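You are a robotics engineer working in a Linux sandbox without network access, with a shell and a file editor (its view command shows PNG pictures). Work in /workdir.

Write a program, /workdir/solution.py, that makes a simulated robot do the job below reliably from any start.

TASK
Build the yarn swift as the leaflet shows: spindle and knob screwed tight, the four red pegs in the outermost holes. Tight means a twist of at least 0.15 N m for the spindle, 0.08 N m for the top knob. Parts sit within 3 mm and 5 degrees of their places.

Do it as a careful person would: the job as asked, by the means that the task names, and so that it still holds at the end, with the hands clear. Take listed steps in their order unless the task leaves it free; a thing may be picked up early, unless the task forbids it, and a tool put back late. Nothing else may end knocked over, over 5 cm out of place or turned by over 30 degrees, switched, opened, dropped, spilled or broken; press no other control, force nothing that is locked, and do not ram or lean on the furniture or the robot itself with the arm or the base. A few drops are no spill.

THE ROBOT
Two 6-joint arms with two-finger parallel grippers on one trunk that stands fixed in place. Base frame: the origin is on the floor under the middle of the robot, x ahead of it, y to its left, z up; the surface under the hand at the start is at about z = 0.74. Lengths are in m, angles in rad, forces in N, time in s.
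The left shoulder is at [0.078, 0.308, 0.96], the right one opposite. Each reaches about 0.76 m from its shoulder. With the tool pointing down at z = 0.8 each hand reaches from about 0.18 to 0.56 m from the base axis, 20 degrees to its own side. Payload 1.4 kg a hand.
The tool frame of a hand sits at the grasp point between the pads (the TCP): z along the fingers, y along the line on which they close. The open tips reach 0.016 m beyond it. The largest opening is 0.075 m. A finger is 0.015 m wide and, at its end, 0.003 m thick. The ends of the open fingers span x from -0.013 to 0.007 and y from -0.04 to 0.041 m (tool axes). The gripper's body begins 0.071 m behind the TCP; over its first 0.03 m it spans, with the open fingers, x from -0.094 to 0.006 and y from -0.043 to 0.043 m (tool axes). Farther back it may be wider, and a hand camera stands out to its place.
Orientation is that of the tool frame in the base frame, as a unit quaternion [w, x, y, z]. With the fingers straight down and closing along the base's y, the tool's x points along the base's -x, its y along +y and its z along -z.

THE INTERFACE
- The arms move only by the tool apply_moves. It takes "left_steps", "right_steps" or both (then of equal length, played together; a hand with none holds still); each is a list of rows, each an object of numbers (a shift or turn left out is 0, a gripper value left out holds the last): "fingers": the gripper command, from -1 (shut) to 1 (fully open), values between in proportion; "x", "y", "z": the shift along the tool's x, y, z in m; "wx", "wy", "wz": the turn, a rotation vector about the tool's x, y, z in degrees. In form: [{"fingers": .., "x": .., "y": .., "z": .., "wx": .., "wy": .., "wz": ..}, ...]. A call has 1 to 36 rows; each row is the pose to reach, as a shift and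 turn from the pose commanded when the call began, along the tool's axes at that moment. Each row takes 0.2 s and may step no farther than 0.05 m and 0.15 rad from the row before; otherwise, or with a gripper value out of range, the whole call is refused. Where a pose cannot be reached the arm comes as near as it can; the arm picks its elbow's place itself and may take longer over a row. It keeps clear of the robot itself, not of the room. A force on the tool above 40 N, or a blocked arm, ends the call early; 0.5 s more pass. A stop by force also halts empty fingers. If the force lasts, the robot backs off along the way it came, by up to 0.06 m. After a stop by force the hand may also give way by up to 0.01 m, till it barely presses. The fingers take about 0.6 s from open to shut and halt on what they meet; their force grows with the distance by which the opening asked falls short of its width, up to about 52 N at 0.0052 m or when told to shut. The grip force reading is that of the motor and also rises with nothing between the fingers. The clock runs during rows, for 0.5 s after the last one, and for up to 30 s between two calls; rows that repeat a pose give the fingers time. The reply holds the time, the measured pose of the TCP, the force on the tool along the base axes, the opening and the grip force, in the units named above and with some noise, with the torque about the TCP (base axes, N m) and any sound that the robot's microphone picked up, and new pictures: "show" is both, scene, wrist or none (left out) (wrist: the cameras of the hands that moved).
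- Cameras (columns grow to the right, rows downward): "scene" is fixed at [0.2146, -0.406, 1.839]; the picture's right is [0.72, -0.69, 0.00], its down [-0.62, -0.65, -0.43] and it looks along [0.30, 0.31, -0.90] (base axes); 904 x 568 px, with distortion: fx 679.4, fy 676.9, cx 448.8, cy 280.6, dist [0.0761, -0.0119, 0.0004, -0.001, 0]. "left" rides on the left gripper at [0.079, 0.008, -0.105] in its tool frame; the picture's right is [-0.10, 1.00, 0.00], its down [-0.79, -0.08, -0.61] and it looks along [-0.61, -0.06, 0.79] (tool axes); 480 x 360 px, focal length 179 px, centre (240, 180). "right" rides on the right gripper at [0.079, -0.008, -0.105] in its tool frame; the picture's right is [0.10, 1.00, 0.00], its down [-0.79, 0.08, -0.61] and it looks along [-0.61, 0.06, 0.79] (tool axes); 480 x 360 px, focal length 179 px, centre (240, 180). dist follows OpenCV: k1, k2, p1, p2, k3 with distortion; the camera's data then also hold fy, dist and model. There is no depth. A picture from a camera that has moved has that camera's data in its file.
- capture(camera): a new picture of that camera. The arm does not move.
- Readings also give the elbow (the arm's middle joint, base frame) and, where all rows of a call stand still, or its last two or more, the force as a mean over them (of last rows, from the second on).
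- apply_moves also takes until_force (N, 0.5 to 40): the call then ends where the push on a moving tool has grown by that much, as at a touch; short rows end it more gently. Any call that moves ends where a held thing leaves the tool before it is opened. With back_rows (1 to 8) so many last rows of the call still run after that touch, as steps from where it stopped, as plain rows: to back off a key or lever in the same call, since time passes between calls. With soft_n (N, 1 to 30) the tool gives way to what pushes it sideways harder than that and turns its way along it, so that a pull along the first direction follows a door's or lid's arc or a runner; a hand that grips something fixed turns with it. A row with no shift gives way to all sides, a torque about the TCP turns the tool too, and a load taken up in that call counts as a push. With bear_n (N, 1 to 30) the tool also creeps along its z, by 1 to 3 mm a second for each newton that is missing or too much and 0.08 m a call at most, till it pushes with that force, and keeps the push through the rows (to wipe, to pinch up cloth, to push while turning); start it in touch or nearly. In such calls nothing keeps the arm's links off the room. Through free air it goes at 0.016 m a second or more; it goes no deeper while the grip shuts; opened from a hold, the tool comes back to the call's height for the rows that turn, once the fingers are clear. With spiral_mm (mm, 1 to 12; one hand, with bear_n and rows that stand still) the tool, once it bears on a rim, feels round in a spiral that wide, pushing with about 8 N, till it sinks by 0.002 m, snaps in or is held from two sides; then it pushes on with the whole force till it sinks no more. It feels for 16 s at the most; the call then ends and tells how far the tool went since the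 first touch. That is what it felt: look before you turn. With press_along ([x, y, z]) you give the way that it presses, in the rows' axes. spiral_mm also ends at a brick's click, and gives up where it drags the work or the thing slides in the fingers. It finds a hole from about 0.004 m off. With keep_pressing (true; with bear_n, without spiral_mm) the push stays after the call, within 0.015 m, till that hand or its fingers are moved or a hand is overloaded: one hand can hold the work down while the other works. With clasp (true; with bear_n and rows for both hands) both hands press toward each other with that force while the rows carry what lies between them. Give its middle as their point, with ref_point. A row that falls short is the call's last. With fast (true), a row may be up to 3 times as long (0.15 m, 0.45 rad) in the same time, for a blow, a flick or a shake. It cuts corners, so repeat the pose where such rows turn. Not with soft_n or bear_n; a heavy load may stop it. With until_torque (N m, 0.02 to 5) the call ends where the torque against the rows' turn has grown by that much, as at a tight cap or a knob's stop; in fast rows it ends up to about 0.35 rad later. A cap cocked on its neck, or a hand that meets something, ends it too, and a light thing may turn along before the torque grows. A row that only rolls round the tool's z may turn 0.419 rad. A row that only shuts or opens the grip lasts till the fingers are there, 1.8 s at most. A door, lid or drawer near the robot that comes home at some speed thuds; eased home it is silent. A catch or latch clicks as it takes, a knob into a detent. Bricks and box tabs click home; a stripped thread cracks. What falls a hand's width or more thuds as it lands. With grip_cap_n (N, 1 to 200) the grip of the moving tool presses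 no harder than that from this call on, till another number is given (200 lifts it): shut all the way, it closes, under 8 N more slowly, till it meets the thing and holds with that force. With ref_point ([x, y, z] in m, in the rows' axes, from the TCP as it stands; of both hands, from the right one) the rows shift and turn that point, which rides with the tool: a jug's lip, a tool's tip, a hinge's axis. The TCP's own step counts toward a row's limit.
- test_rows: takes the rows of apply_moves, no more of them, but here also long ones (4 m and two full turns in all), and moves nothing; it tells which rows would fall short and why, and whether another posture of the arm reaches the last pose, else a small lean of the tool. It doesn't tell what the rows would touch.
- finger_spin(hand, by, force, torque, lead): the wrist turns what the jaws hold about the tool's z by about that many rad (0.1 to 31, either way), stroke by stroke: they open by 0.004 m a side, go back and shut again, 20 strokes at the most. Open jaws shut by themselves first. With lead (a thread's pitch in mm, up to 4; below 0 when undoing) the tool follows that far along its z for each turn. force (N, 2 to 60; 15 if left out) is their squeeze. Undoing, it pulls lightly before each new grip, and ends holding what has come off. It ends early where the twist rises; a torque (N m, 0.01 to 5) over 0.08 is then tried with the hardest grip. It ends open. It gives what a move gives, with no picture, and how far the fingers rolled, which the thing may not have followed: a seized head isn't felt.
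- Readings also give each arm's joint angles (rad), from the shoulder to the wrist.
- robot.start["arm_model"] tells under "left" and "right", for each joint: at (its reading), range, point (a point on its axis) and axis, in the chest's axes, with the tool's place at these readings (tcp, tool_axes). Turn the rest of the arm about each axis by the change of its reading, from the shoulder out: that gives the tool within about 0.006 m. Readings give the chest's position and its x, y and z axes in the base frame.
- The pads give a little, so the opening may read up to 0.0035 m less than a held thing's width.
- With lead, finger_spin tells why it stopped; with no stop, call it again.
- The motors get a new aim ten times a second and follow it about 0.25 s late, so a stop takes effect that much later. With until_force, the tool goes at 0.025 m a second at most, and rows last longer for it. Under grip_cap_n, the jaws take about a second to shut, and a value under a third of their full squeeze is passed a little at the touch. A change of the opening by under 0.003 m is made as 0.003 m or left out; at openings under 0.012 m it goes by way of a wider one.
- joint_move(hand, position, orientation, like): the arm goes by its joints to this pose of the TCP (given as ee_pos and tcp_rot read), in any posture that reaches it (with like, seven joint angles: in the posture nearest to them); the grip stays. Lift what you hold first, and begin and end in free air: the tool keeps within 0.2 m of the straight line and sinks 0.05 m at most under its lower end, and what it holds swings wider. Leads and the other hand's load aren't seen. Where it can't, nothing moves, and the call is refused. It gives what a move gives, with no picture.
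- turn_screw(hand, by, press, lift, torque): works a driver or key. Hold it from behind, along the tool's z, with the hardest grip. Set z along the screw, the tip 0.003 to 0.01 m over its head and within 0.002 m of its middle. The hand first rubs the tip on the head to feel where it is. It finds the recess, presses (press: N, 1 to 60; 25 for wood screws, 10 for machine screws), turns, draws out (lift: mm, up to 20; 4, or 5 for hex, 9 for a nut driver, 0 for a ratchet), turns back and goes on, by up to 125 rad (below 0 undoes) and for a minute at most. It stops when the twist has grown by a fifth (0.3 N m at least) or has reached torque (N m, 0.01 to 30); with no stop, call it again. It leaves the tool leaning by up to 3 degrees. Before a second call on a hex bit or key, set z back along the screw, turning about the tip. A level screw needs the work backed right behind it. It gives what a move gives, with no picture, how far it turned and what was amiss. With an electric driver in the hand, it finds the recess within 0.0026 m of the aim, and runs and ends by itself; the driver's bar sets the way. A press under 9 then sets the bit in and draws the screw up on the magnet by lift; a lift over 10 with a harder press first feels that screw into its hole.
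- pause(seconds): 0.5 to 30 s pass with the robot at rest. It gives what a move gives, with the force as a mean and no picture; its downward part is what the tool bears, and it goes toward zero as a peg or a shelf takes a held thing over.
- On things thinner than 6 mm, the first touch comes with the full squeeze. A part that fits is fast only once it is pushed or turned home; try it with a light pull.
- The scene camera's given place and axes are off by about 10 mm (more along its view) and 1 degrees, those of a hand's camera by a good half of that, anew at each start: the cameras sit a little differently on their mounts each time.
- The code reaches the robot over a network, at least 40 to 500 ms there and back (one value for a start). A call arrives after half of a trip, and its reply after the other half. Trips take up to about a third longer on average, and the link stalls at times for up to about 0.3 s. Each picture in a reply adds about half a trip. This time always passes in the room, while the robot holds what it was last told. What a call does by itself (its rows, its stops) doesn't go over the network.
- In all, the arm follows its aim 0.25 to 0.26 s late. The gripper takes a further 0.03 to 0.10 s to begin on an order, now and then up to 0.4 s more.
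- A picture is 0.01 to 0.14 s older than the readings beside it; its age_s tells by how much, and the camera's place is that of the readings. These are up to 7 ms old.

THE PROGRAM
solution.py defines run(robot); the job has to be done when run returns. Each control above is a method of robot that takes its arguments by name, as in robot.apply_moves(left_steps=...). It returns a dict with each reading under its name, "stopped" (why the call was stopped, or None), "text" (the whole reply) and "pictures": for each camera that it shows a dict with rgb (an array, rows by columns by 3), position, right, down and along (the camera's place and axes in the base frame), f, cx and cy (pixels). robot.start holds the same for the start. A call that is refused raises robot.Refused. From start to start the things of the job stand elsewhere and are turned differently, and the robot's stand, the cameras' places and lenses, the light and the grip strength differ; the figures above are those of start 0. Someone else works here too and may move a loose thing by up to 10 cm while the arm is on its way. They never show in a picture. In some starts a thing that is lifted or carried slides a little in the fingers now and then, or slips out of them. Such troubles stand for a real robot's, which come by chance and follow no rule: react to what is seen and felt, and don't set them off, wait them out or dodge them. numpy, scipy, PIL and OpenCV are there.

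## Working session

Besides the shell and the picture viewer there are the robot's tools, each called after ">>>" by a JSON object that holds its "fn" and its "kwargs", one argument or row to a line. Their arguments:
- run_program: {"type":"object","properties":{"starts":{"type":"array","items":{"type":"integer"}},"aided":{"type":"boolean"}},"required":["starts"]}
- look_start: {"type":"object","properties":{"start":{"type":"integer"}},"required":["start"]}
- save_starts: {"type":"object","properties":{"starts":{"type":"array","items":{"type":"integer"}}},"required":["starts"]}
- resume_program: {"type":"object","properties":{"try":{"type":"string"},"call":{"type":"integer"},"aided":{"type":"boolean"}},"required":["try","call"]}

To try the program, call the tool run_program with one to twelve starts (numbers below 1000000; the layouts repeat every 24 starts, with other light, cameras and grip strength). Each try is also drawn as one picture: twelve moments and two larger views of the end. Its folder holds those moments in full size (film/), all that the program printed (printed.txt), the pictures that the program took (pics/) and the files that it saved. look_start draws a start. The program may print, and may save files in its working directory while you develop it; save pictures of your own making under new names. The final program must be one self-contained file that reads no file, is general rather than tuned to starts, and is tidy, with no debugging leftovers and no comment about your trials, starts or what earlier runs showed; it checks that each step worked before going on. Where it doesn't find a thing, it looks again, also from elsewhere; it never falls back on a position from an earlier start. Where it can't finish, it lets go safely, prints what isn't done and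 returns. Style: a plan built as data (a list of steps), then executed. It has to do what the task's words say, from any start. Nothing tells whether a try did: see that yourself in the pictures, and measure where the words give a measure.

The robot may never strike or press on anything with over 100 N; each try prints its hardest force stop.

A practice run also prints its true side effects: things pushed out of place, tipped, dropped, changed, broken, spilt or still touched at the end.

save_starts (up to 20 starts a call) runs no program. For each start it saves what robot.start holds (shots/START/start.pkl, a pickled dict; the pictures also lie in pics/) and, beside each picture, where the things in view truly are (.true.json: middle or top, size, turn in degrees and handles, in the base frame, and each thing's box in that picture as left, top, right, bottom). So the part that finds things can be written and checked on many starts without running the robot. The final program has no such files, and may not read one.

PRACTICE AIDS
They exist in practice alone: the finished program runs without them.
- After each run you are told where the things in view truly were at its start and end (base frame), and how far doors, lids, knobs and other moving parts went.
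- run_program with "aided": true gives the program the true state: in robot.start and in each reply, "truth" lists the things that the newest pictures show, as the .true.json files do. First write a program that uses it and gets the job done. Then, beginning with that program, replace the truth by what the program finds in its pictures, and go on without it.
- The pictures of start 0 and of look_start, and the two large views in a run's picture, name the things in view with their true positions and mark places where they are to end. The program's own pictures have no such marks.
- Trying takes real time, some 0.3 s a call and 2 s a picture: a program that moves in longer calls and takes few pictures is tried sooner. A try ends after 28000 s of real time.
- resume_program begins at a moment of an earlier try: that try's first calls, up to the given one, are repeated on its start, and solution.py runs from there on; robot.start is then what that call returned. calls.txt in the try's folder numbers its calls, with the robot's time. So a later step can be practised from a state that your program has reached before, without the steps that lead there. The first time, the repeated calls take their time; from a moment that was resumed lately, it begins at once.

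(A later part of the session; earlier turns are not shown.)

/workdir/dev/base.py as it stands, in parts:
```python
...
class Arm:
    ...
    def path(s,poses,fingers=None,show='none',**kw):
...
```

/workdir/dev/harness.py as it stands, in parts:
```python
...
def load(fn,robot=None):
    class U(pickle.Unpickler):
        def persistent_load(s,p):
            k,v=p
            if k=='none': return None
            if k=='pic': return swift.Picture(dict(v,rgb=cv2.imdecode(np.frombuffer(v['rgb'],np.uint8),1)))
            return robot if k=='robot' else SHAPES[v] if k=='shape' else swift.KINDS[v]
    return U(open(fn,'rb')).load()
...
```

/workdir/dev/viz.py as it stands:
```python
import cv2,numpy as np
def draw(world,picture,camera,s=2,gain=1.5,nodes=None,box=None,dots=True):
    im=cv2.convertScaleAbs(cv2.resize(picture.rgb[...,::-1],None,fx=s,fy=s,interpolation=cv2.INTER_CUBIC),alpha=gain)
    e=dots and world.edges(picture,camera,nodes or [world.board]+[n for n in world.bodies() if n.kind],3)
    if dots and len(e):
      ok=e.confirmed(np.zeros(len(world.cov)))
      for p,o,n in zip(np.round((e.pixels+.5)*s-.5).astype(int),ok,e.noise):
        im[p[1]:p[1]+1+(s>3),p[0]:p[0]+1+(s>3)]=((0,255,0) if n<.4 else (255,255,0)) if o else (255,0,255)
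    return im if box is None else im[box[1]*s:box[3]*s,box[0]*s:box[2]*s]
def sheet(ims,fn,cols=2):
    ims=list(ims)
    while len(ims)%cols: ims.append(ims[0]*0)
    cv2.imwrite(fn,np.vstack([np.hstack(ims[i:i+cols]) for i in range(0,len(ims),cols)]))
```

```bash
cd /workdir; cat dev/ends.py; grep -c joint_move runs/078_start*/calls.txt | grep -v ':0'; for s in 524 525 528 529 533 535; do echo $s; grep -n joint_move runs/078_start$s/calls.txt; done; sed -n 1,63p src/h_steps.py; sed -n '/def peg/,/def leave/p' src/h_steps.py
```

```text
"""ends.py batch side [starts]: the last wrist picture of each try"""
import sys,glob,cv2,numpy as np;sys.path.insert(0,'/workdir/dev')
from viz import sheet
ims=[]
for d in sorted(glob.glob(f'/workdir/runs/{sys.argv[1]}_start*')):
    if sys.argv[3:] and d.split('start')[-1] not in sys.argv[3:]: continue
    f=sorted(glob.glob(f'{d}/pics/*_{sys.argv[2]}*.png'),key=lambda f:int(f.split('/')[-1].split('_')[0]))[-1]
    im=cv2.convertScaleAbs(cv2.imread(f)[0:300],alpha=1.5)
    cv2.putText(im,d.split('start')[-1],(4,16),0,.55,(0,255,255),1);ims.append(im)
sheet(ims,'/workdir/tmp/w.png',2 if len(ims)<5 else 3)
runs/078_start533/calls.txt:1
524
525
528
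529
533
224:224 479.2 s joint_move
535


# ---------------------------------------------------------------------------------------------
# The steps
# ---------------------------------------------------------------------------------------------

PITCH, THREAD = 1 * MM, 6 * MM


class Workshop(Handling):
    """The kinds of step that the plan is made of. Each may be begun again after some trouble."""

    def __init__(self, robot):
        super().__init__(robot)
        self.mishaps = Trouble, robot.Refused, np.linalg.LinAlgError
        self.turned = dict.fromkeys(self.parts, 0.0)

    def fit(self, part, base, seat, hover, **heights):
        """Puts a part on its seat."""
        self.joints[part] = Joint(self.parts[part], self.parts[base], seat, hover, **heights)
        self.bring(self.joints[part])

    def mount(self, part, base, height, hover):
        """Puts an arm on the spindle, lengthwise on the board, where it has most room."""
        node = self.parts[part]
        heading = yaw_of(node.world()) if node.parent is self.parts[base] else np.pi / 2
        self.fit(part, base, flat(z=height, yaw=heading - yaw_of(self.parts[base].world())), hover)

    def crown(self, part, **fitting):
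        """Puts a part on top of the swift, after swinging the arms aside if it lies under one of them."""
        node, arm = self.parts[part], self.parts["lower arm"].world()
        x, y, _ = apply(inv(arm), node.world()[:3, 3])
        if node.parent is self.world.board and min(abs(x), abs(y)) < 0.045 and np.hypot(x, y) < 0.225:
            self.steer(lambda: flat(*arm[:2, 3], 0, yaw_of(arm) + wrap(np.arctan2(y, x) + np.pi / 4, np.pi / 2)))
        self.fit(part, **fitting)

    def peg(self, part):
        """Puts a peg into the free outermost hole that is farthest from the peg block."""
        if part in self.joints:
            self.bring(self.joints[part])
            return
        taken = [(joint.base.name, joint.seat[0, 3]) for joint in self.joints.values()]
        ways = {(arm, x): np.linalg.norm(apply(self.parts[arm].world(), (x, 0, 0)) - PEG_SEATS[0][:3, 3])
                for arm, x in product(ARMS, (OUTER_HOLE, -OUTER_HOLE)) if (arm, x) not in taken}
        arm, x = max(ways, key=ways.get)
        self.fit(part, arm, flat(x, 0, 4 * MM), 0.0165, near=4 * MM)

    def jiggle(self, part):
        """Pushes a thin part to and fro with the open fingers, three ways at least, till it lies flat on its seat."""
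        self.restore(part)
        joint = replace(self.joints[part], near=1.2 * MM)
        grip = joint.part.kind.grip
        hand, holds = longest_stroke(self.hands, grip, joint.goal(), Terrain(self.world, 0.003, [joint.base]))
        for done, share in enumerate((0.5, 0.15, 0.85) * 4):
            hold = joint.goal() @ holds[int(share * len(holds))]
            self.travel(hand, within_reach(hand, raised(hold, 0.025)), grip.opening)
            if self.seated(hand, joint) and done >= 3:
                return
            hand.land(hold)
            sweep = (PLAY / 2 + 4 * MM) * np.sin(np.linspace(0, 4 * np.pi, 33)[1:])
            hand.follow(hand.angles(np.array([hold @ flat(y=y) for y in sweep])), 0)
        raise Trouble(f"the {part} does not drop home")

    def peg(self, part):
        """Puts a peg into the free outermost hole that is farthest from the peg block."""
        if part in self.joints:
            self.bring(self.joints[part])
            return
        taken = [(joint.base.name, joint.seat[0, 3]) for joint in self.joints.values()]
        ways = {(arm, x): np.linalg.norm(apply(self.parts[arm].world(), (x, 0, 0)) - PEG_SEATS[0][:3, 3])
                for arm, x in product(ARMS, (OUTER_HOLE, -OUTER_HOLE)) if (arm, x) not in taken}
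        arm, x = max(ways, key=ways.get)
        self.fit(part, arm, flat(x, 0, 4 * MM), 0.0165, near=4 * MM)

    def jiggle(self, part):
        """Pushes a thin part to and fro with the open fingers, three ways at least, till it lies flat on its seat."""
        self.restore(part)
        joint = replace(self.joints[part], near=1.2 * MM)
        grip = joint.part.kind.grip
        hand, holds = longest_stroke(self.hands, grip, joint.goal(), Terrain(self.world, 0.003, [joint.base]))
        for done, share in enumerate((0.5, 0.15, 0.85) * 4):
            hold = joint.goal() @ holds[int(share * len(holds))]
            self.travel(hand, within_reach(hand, raised(hold, 0.025)), grip.opening)
            if self.seated(hand, joint) and done >= 3:
                return
            hand.land(hold)
            sweep = (PLAY / 2 + 4 * MM) * np.sin(np.linspace(0, 4 * np.pi, 33)[1:])
            hand.follow(hand.angles(np.array([hold @ flat(y=y) for y in sweep])), 0)
        raise Trouble(f"the {part} does not drop home")

    def screw(self, part, grip, torque, press):
        """Turns a part clockwise, stroke by stroke, till its resistance has twice been felt to have grown by torque.

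        Near the end of the thread it goes in small steps and presses down, so that the feet do not turn along.
        """
        if self.restore(part):
            self.turned[part] = 0
        joint, world = replace(self.joints[part], near=self.joints[part].near - THREAD), self.world
        node, base = joint.part, joint.base
        hand, holds = longest_stroke(self.hands, grip, node.world(), Terrain(world, 0.003, [node]))
        at = middle = len(holds) // 2
        self.reach(hand, node, holds[middle], grip)
        readings, stops = [], 0
        for _ in range(30):
            hand.land(node.world() @ holds[0], node.world() @ holds[at:0:-2], fast=True)
            self.shut(hand, node, holds[0], grip)
            axis, at = node.world(), 0
            stroke = holds[:len(holds) - np.argmax(slack(hand.angles(axis @ holds[::-1])) > 0.025)]
            while at < len(stroke) - 1 and stops < 2:
                free = int((THREAD / PITCH * 2 * np.pi - 60 * DEG - self.turned[part]) / STROKE_STEP)
                steps = stroke[at + 1:at + 1 + max(free, 1)]
                at += len(steps)
                self.turned[part] += len(steps) * STROKE_STEP
                hand.follow(hand.angles(axis @ steps), hand.bias(axis[:3, 3], -(4 if free > 0 else press) * UP))
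                readings.append(hand.wrench[5])
                rises = np.array(readings[-3:]) - min(np.median(readings), 0.1)
                stops += rises[-1] > torque or rises.min() > 0.8 * torque
                TRACE("%.0f:%.2f" % (self.turned[part] / DEG, hand.wrench[5]))
            node.pose = node.pose @ flat(z=max(THREAD - PITCH * self.turned[part] / (2 * np.pi), 0) - joint.misfit()[2])
            hand.relax()
            hand.grip(grip.opening)
            world.loosen(base, spread(1, 1, 0, 0, 0, 6 if stops else 4))
            world.loosen(node, spread(0, 0, 1 if stops else 0.5, 0, 0, 0))
            self.sight(hand, node, base)
            if stops == 2:
                back = holds[np.linspace(at, middle, 1 + abs(at - middle)).astype(int)]
                hand.follow(hand.angles(raised(axis @ back, 5 * MM)))
                self.withdraw(hand, node, grip)
                if self.seated(hand, joint):
                    return
                break
        raise Trouble(f"the {part} does not get tight")

    def slide(self, leftmost):
        """Slides the swift toward where the left hand reaches all its holes, with the arms square to the board."""
        x, y, _ = apply(self.world.trunk.world(), (0.41, 0.12, 0))
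        self.steer(lambda: flat(np.clip(x, -0.05, 0.015), np.clip(y, -0.05, leftmost), 0, np.pi / 2))

    def align(self):
        """Turns the arms in line with the feet."""
        self.steer(self.parts["studded foot"].world)

    def steer(self, site):
        """Moves the swift by one of its arms till the lower arm lies over the pose that site gives."""
        world, base, arms = self.world, self.parts["studded foot"], [self.parts[name] for name in ARMS]
        for _ in range(5):
            goal = turned_like(raised(site(), arms[0].pose[2, 3]), arms[0])
            miss = twist(inv(goal) @ arms[0].world())
            TRACE("steer", miss)
            if np.hypot(*miss[:2]) < 0.018 and abs(miss[5]) < 2 * DEG:
                return
            here, there, shift = Room(world), Room(world, [base]), goal @ inv(arms[0].world())
            carries = {arm: Carry(Holds(self.hands, arm.kind, arm.world(), here, 0.03),
                                  Holds(self.hands, arm.kind, shift @ arm.world(), there, 0.03)) for arm in arms}
            arm, carry = min(carries.items(), key=lambda entry: entry[1].strain)
            if np.isinf(carry.strain):
                break
            hand, hold, grip = carry.hand, inv(arm.world()) @ carry.take, arm.kind.grip
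            self.reach(hand, arm, hold, grip)
            self.shut(hand, arm, hold, grip)
            grasp = inv(arms[0].world()) @ arm.world() @ hold
            for _ in range(3):
                moved = hand.pose @ inv(grasp)
                way, turn = (goal - moved)[:3, 3] * [1, 1, 0], yaw_of(inv(moved) @ goal)
                TRACE("drag", way * 1e3, round(turn / DEG, 1))
                if np.linalg.norm(way) > 0.012:
                    pull = hand.bias(hand.pose[:3, 3], 3 * unit(way))
                elif abs(turn) > 0.7 * DEG:
                    pull, goal = 0, frame(-way) @ goal
                else:
                    break
                count = 4 + int(max(np.linalg.norm(way) / 0.008, abs(turn) / 0.04))
                hand.follow(hand.angles(line(moved, goal, eased(count)) @ grasp), pull)
            hand.relax()
            moved = hand.pose @ inv(grasp)
            base.pose = flat(*moved[:2, 3], yaw=yaw_of(base.pose))
            arms[0].pose = arms[0].pose @ flat(yaw=yaw_of(inv(arms[0].world()) @ moved))
            world.loosen(base, spread(3, 3, 0, 0, 0, 5))
            world.loosen(arms[0], spread(0, 0, 0, 0, 0, 5))
            self.withdraw(hand, arm, grip)
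            self.sight(hand, arm, base)
        raise Trouble("the arms cannot be brought in line")

    def straighten(self, part):
        """Looks whether a peg leans in its hole, as it may after the arms have rocked, and if so sets it upright."""
        if self.restore(part):
            self.align()
        joint = self.joints[part]
        node, grip = joint.part, joint.part.kind.grip
        for _ in range(4):
            hand = self.regard(node)
            self.world.reset(node, joint.base, joint.seat, spread(0.3, 0.3, 0.1, 3, 3, 0))
            self.sight(hand, node, joint.base)
            TRACE("lean", joint.misfit())
            if np.linalg.norm(joint.misfit()[3:5]) < 2.5 * DEG:
                return
            carry, _ = route(self.hands, node, joint.goal(), 0)
            hand, hold = carry.hand, inv(node.world()) @ carry.take
            self.reach(hand, node, hold, grip)
            self.shut(hand, node, hold, grip)
            hand.land(joint.goal() @ hold)
            hand.relax()
            self.withdraw(hand, node, grip)
        raise Trouble(f"{part} does not stand upright")

    def leave(self):
```

```bash
cd /workdir; cat runs/078_start535/pics/$(ls runs/078_start535/pics | grep json | sed -n 20p); cat > dev/near.py <<'E'
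"""near.py run x y [from to]: list wrist pictures whose tool is near x,y"""
import sys,glob,json,numpy as np
run=sys.argv[1];p=np.array([float(sys.argv[2]),float(sys.argv[3])])
out=[]
for f in sorted(glob.glob(f'/workdir/runs/{run}/pics/*.json'),key=lambda f:int(f.split('/')[-1].split('_')[0])):
    if 'scene' in f or 'true' in f: continue
    d=json.load(open(f));c=np.array(d['position']);a=np.array(d['along']);dn=np.array(d['down'])
    z=0.79*a-0.61*dn;x=-0.61*a-0.79*dn;t=c-0.079*x+0.105*z
    if np.linalg.norm(t[:2]-p)<0.05: out.append(f"{f.split('/')[-1][:-5]}:{t[2]*1e3:.0f}")
print(run,*out)
E
python3 dev/near.py 078_start535 0.301 -0.256; python3 dev/near.py 078_start528 0.322 -0.276;  python3 dev/near.py 078_start529 0.305 -0.27; python3 dev/near.py 078_start533 0.35 -0.206; grep -n "def sheet" -A8 dev/viz.py
```

```text
{"position": [0.3366, 0.0017, 0.8956], "right": [-0.0882, 0.9951, 0.0435], "down": [0.7425, 0.0366, 0.6688], "along": [0.6639, 0.0913, -0.7422], "f": 179.4, "cx": 240.0, "cy": 180.0, "age_s": 0.039}078_start535 000_right:990 335_right:825 336_right:781 337_right:768 343_right:897 344_right:823 345_right:782 347_right:771 351_right:793
078_start528 000_right:1026 309_right:820 310_right:778 311_right:766 313_right:792
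078_start529 302_right:830 303_right:788 304_right:776 306_right:800
078_start533 000_right:969 343_right:821 345_right:778 346_right:767 348_right:790 532_right:957
10:def sheet(ims,fn,cols=2):
11-    ims=list(ims)
12-    while len(ims)%cols: ims.append(ims[0]*0)
13-    cv2.imwrite(fn,np.vstack([np.hstack(ims[i:i+cols]) for i in range(0,len(ims),cols)]))
```

```bash
cd /workdir; cat > dev/strip.py <<'E'
"""strip.py run first last [cols]: sheet of the wrist pictures in a range"""
import sys,glob,cv2;sys.path.insert(0,'/workdir/dev')
from viz import sheet
ims=[]
for f in sorted(glob.glob(f'/workdir/runs/{sys.argv[1]}/pics/*.png'),key=lambda f:int(f.split('/')[-1].split('_')[0])):
    n=int(f.split('/')[-1].split('_')[0])
    if int(sys.argv[2])<=n<=int(sys.argv[3]):
        im=cv2.imread(f)
        im=cv2.resize(im,(320,240)) if 'scene' in f else im[40:280,80:400]
        im=cv2.convertScaleAbs(im,alpha=1.4);cv2.putText(im,f.split('/')[-1][:-4],(4,16),0,.5,(0,255,255),1);ims.append(im)
sheet(ims,'/workdir/tmp/w.png',int(sys.argv[4]) if sys.argv[4:] else 5)
E
python3 dev/strip.py 078_start535 335 372
```

```text
(no output)
```

View /workdir/tmp/w.png

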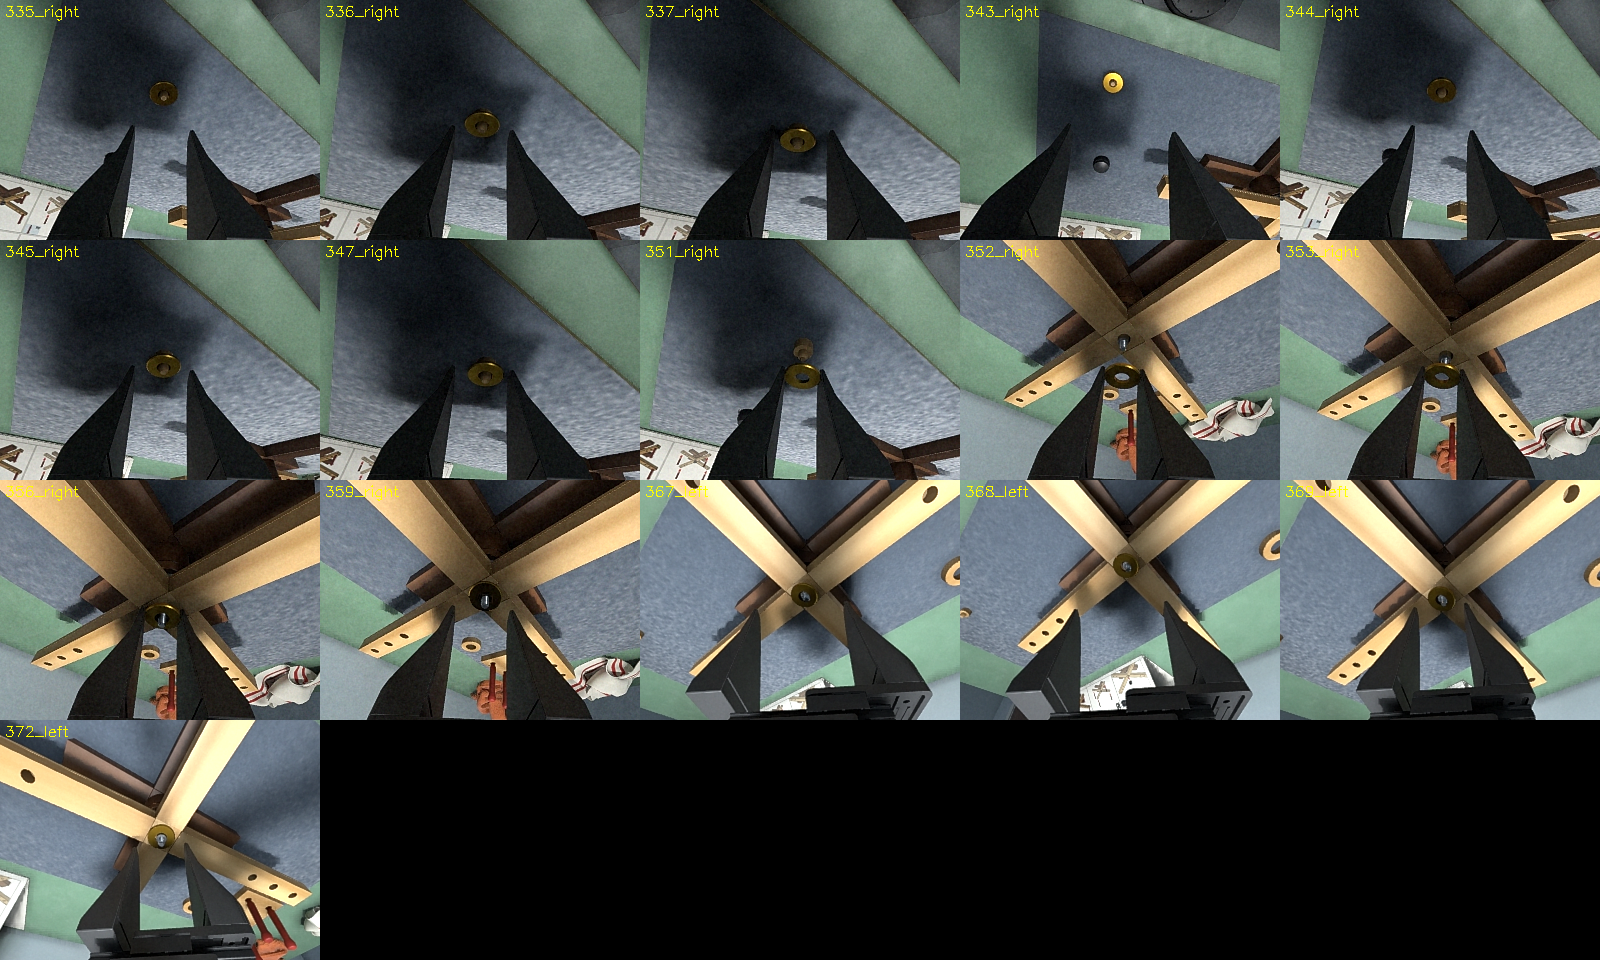

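```bash
cd /workdir; python3 - <<'E'
import sys,glob,cv2;sys.path.insert(0,'/workdir/dev')
from viz import sheet
ims=[]
for run,a,b in (('528',313,335),('529',306,328),('533',348,375)):
    fs=[f for f in sorted(glob.glob(f'/workdir/runs/078_start{run}/pics/*.png'),key=lambda f:int(f.split('/')[-1].split('_')[0])) if a<=int(f.split('/')[-1].split('_')[0])<=b and 'scene' not in f]
    fs=(fs+[None]*8)[:8]
    for f in fs:
        if f is None: ims.append(ims[0]*0); continue
        im=cv2.convertScaleAbs(cv2.imread(f)[70:250,140:340],alpha=1.4);cv2.putText(im,run+' '+f.split('/')[-1][:-4],(4,16),0,.45,(0,255,255),1);ims.append(im)
sheet(ims,'/workdir/tmp/w.png',8)
E
```

```text
(no output)
```

View /workdir/tmp/w.png

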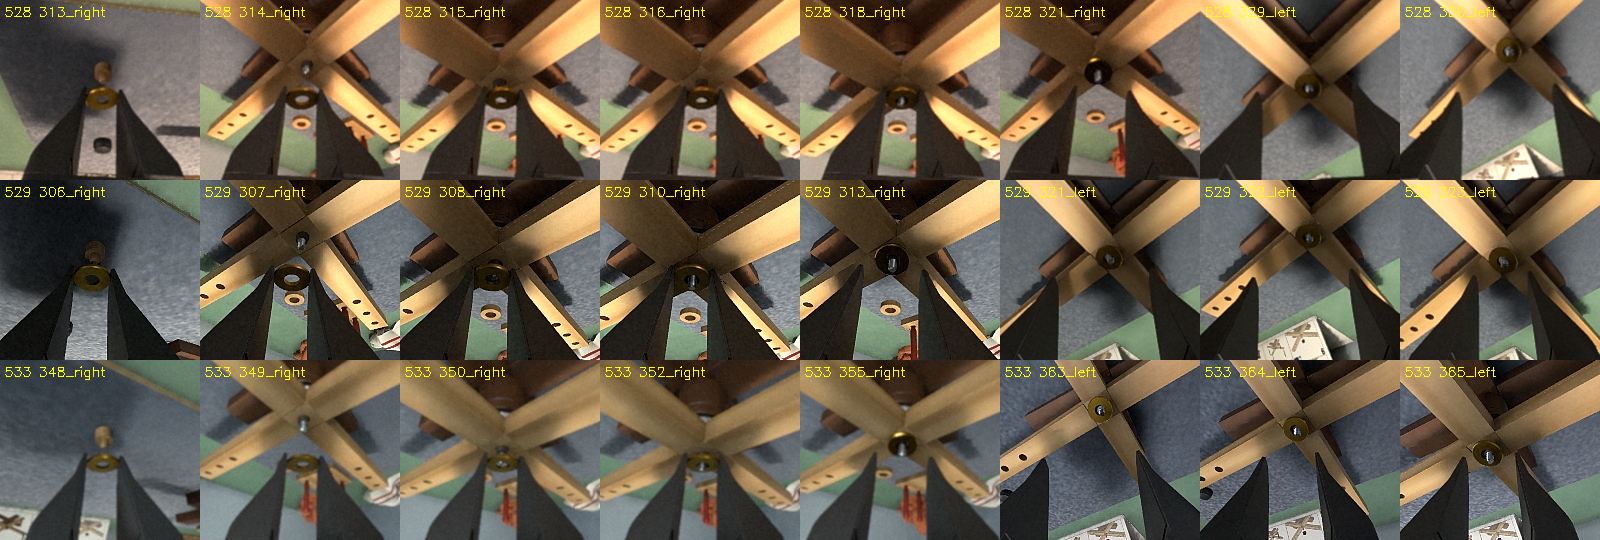

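```bash
cd /workdir; python3 dev/near.py 078_start533 0.33 0.065;python3 dev/near.py 078_start525 0.419 -0.268; python3 - <<'E'
import sys,glob,cv2;sys.path.insert(0,'/workdir/dev')
from viz import sheet
def pics(run,side): return [f for f in sorted(glob.glob(f'/workdir/runs/078_start{run}/pics/*_{side}*.png'),key=lambda f:int(f.split('/')[-1].split('_')[0])) if 'scene' not in f]
fs=[pics(528,'l')[-3],pics(532,'r')[-1]]+pics(524,'')[-10:]
ims=[]
for f in fs:
    im=cv2.convertScaleAbs(cv2.imread(f)[20:280,60:420],alpha=1.4);cv2.putText(im,f.split('start')[1][:3]+' '+f.split('/')[-1][:-4],(4,16),0,.45,(0,255,255),1);ims.append(im)
sheet(ims,'/workdir/tmp/w.png',4)
E
sed -n 215,232p runs/078_start533/calls.txt | tr '\n' ';'; ls runs/078_start533/pics | grep png | awk -F_ '$1>235 && $1<300' | tr '\n' ' '
```

```text
078_start533 270_left:885
078_start525 237_right:812 239_right:771 245_right:891
215 455.1 s apply_moves;216 456.3 s apply_moves;217 457.8 s apply_moves;218 465.2 s apply_moves;219 470.9 s apply_moves;220 473.1 s apply_moves;221 475.2 s apply_moves;222 476.6 s apply_moves;223 478.3 s apply_moves;224 479.2 s joint_move;225 480.2 s apply_moves;226 481.3 s apply_moves;227 482.3 s apply_moves;228 483.6 s apply_moves;229 485.6 s apply_moves;230 488.9 s apply_moves;231 497.5 s apply_moves;232 499.8 s apply_moves;237_right.png 238_right.png 239_right.png 241_right.png 242_right.png 243_right.png 244_right.png 253_right.png 256_right.png 258_left.png 260_left.png 261_left.png 263_left.png 270_left.png 271_left.png 273_left.png 274_left.png 276_left.png 277_left.png 278_left.png 279_left.png 282_left.png 287_left.png 290_left.png 291_left.png 292_left.png 293_left.png 294_left.png 296_left.png 297_left.png 299_left.png 
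```

View /workdir/tmp/w.png

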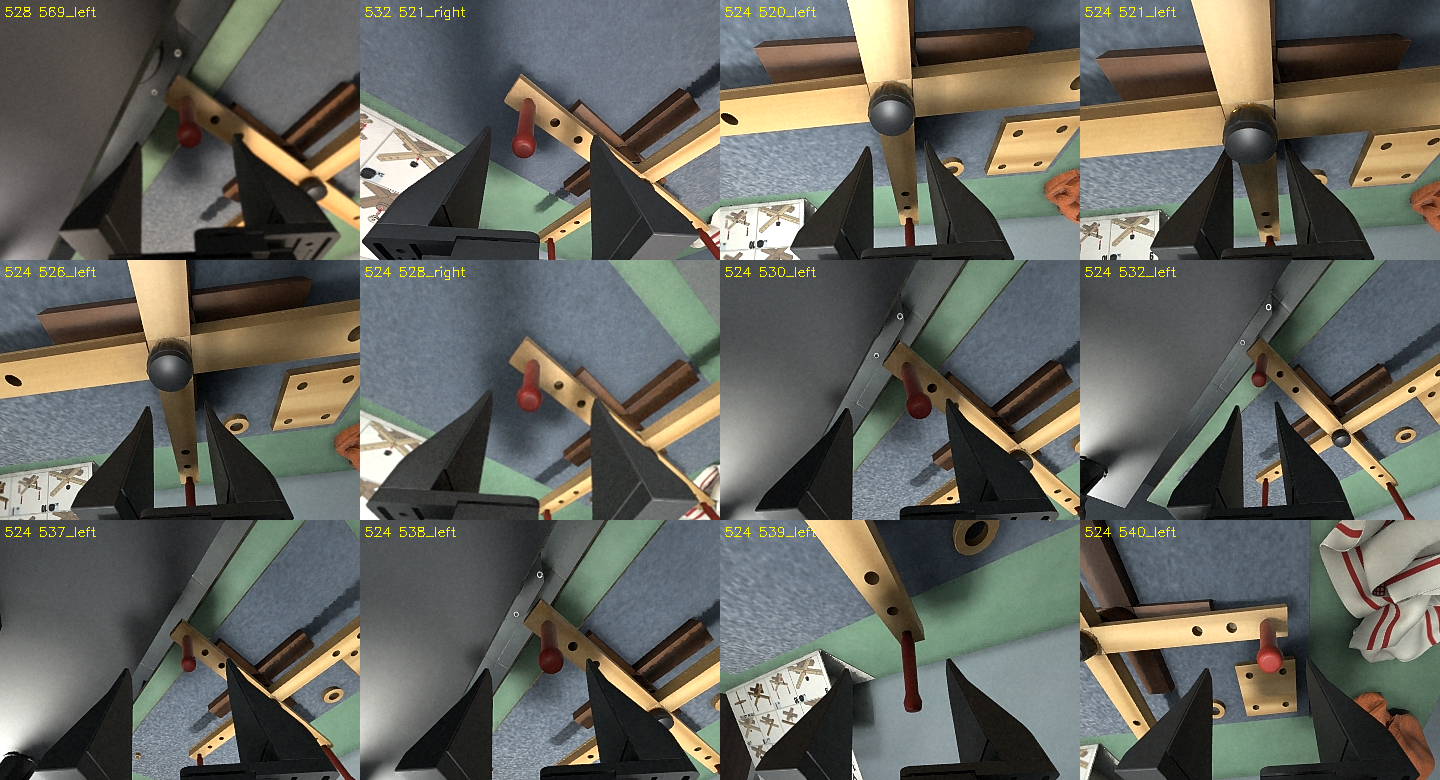

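```bash
cd /workdir; python3 - <<'E'
import sys,glob,cv2;sys.path.insert(0,'/workdir/dev')
from viz import sheet
def pics(run,a,b): return [f for f in sorted(glob.glob(f'/workdir/runs/078_start{run}/pics/*.png'),key=lambda f:int(f.split('/')[-1].split('_')[0])) if 'scene' not in f and a<=int(f.split('/')[-1].split('_')[0])<=b]
fs=pics(533,258,274)[:8]+pics(525,237,252)[:8]
ims=[]
for f in fs:
    im=cv2.convertScaleAbs(cv2.imread(f)[20:280,60:420],alpha=1.4);cv2.putText(im,f.split('start')[1][:3]+' '+f.split('/')[-1][:-4],(4,16),0,.45,(0,255,255),1);ims.append(im)
sheet(ims,'/workdir/tmp/w.png',4)
E
```

```text
(no output)
```

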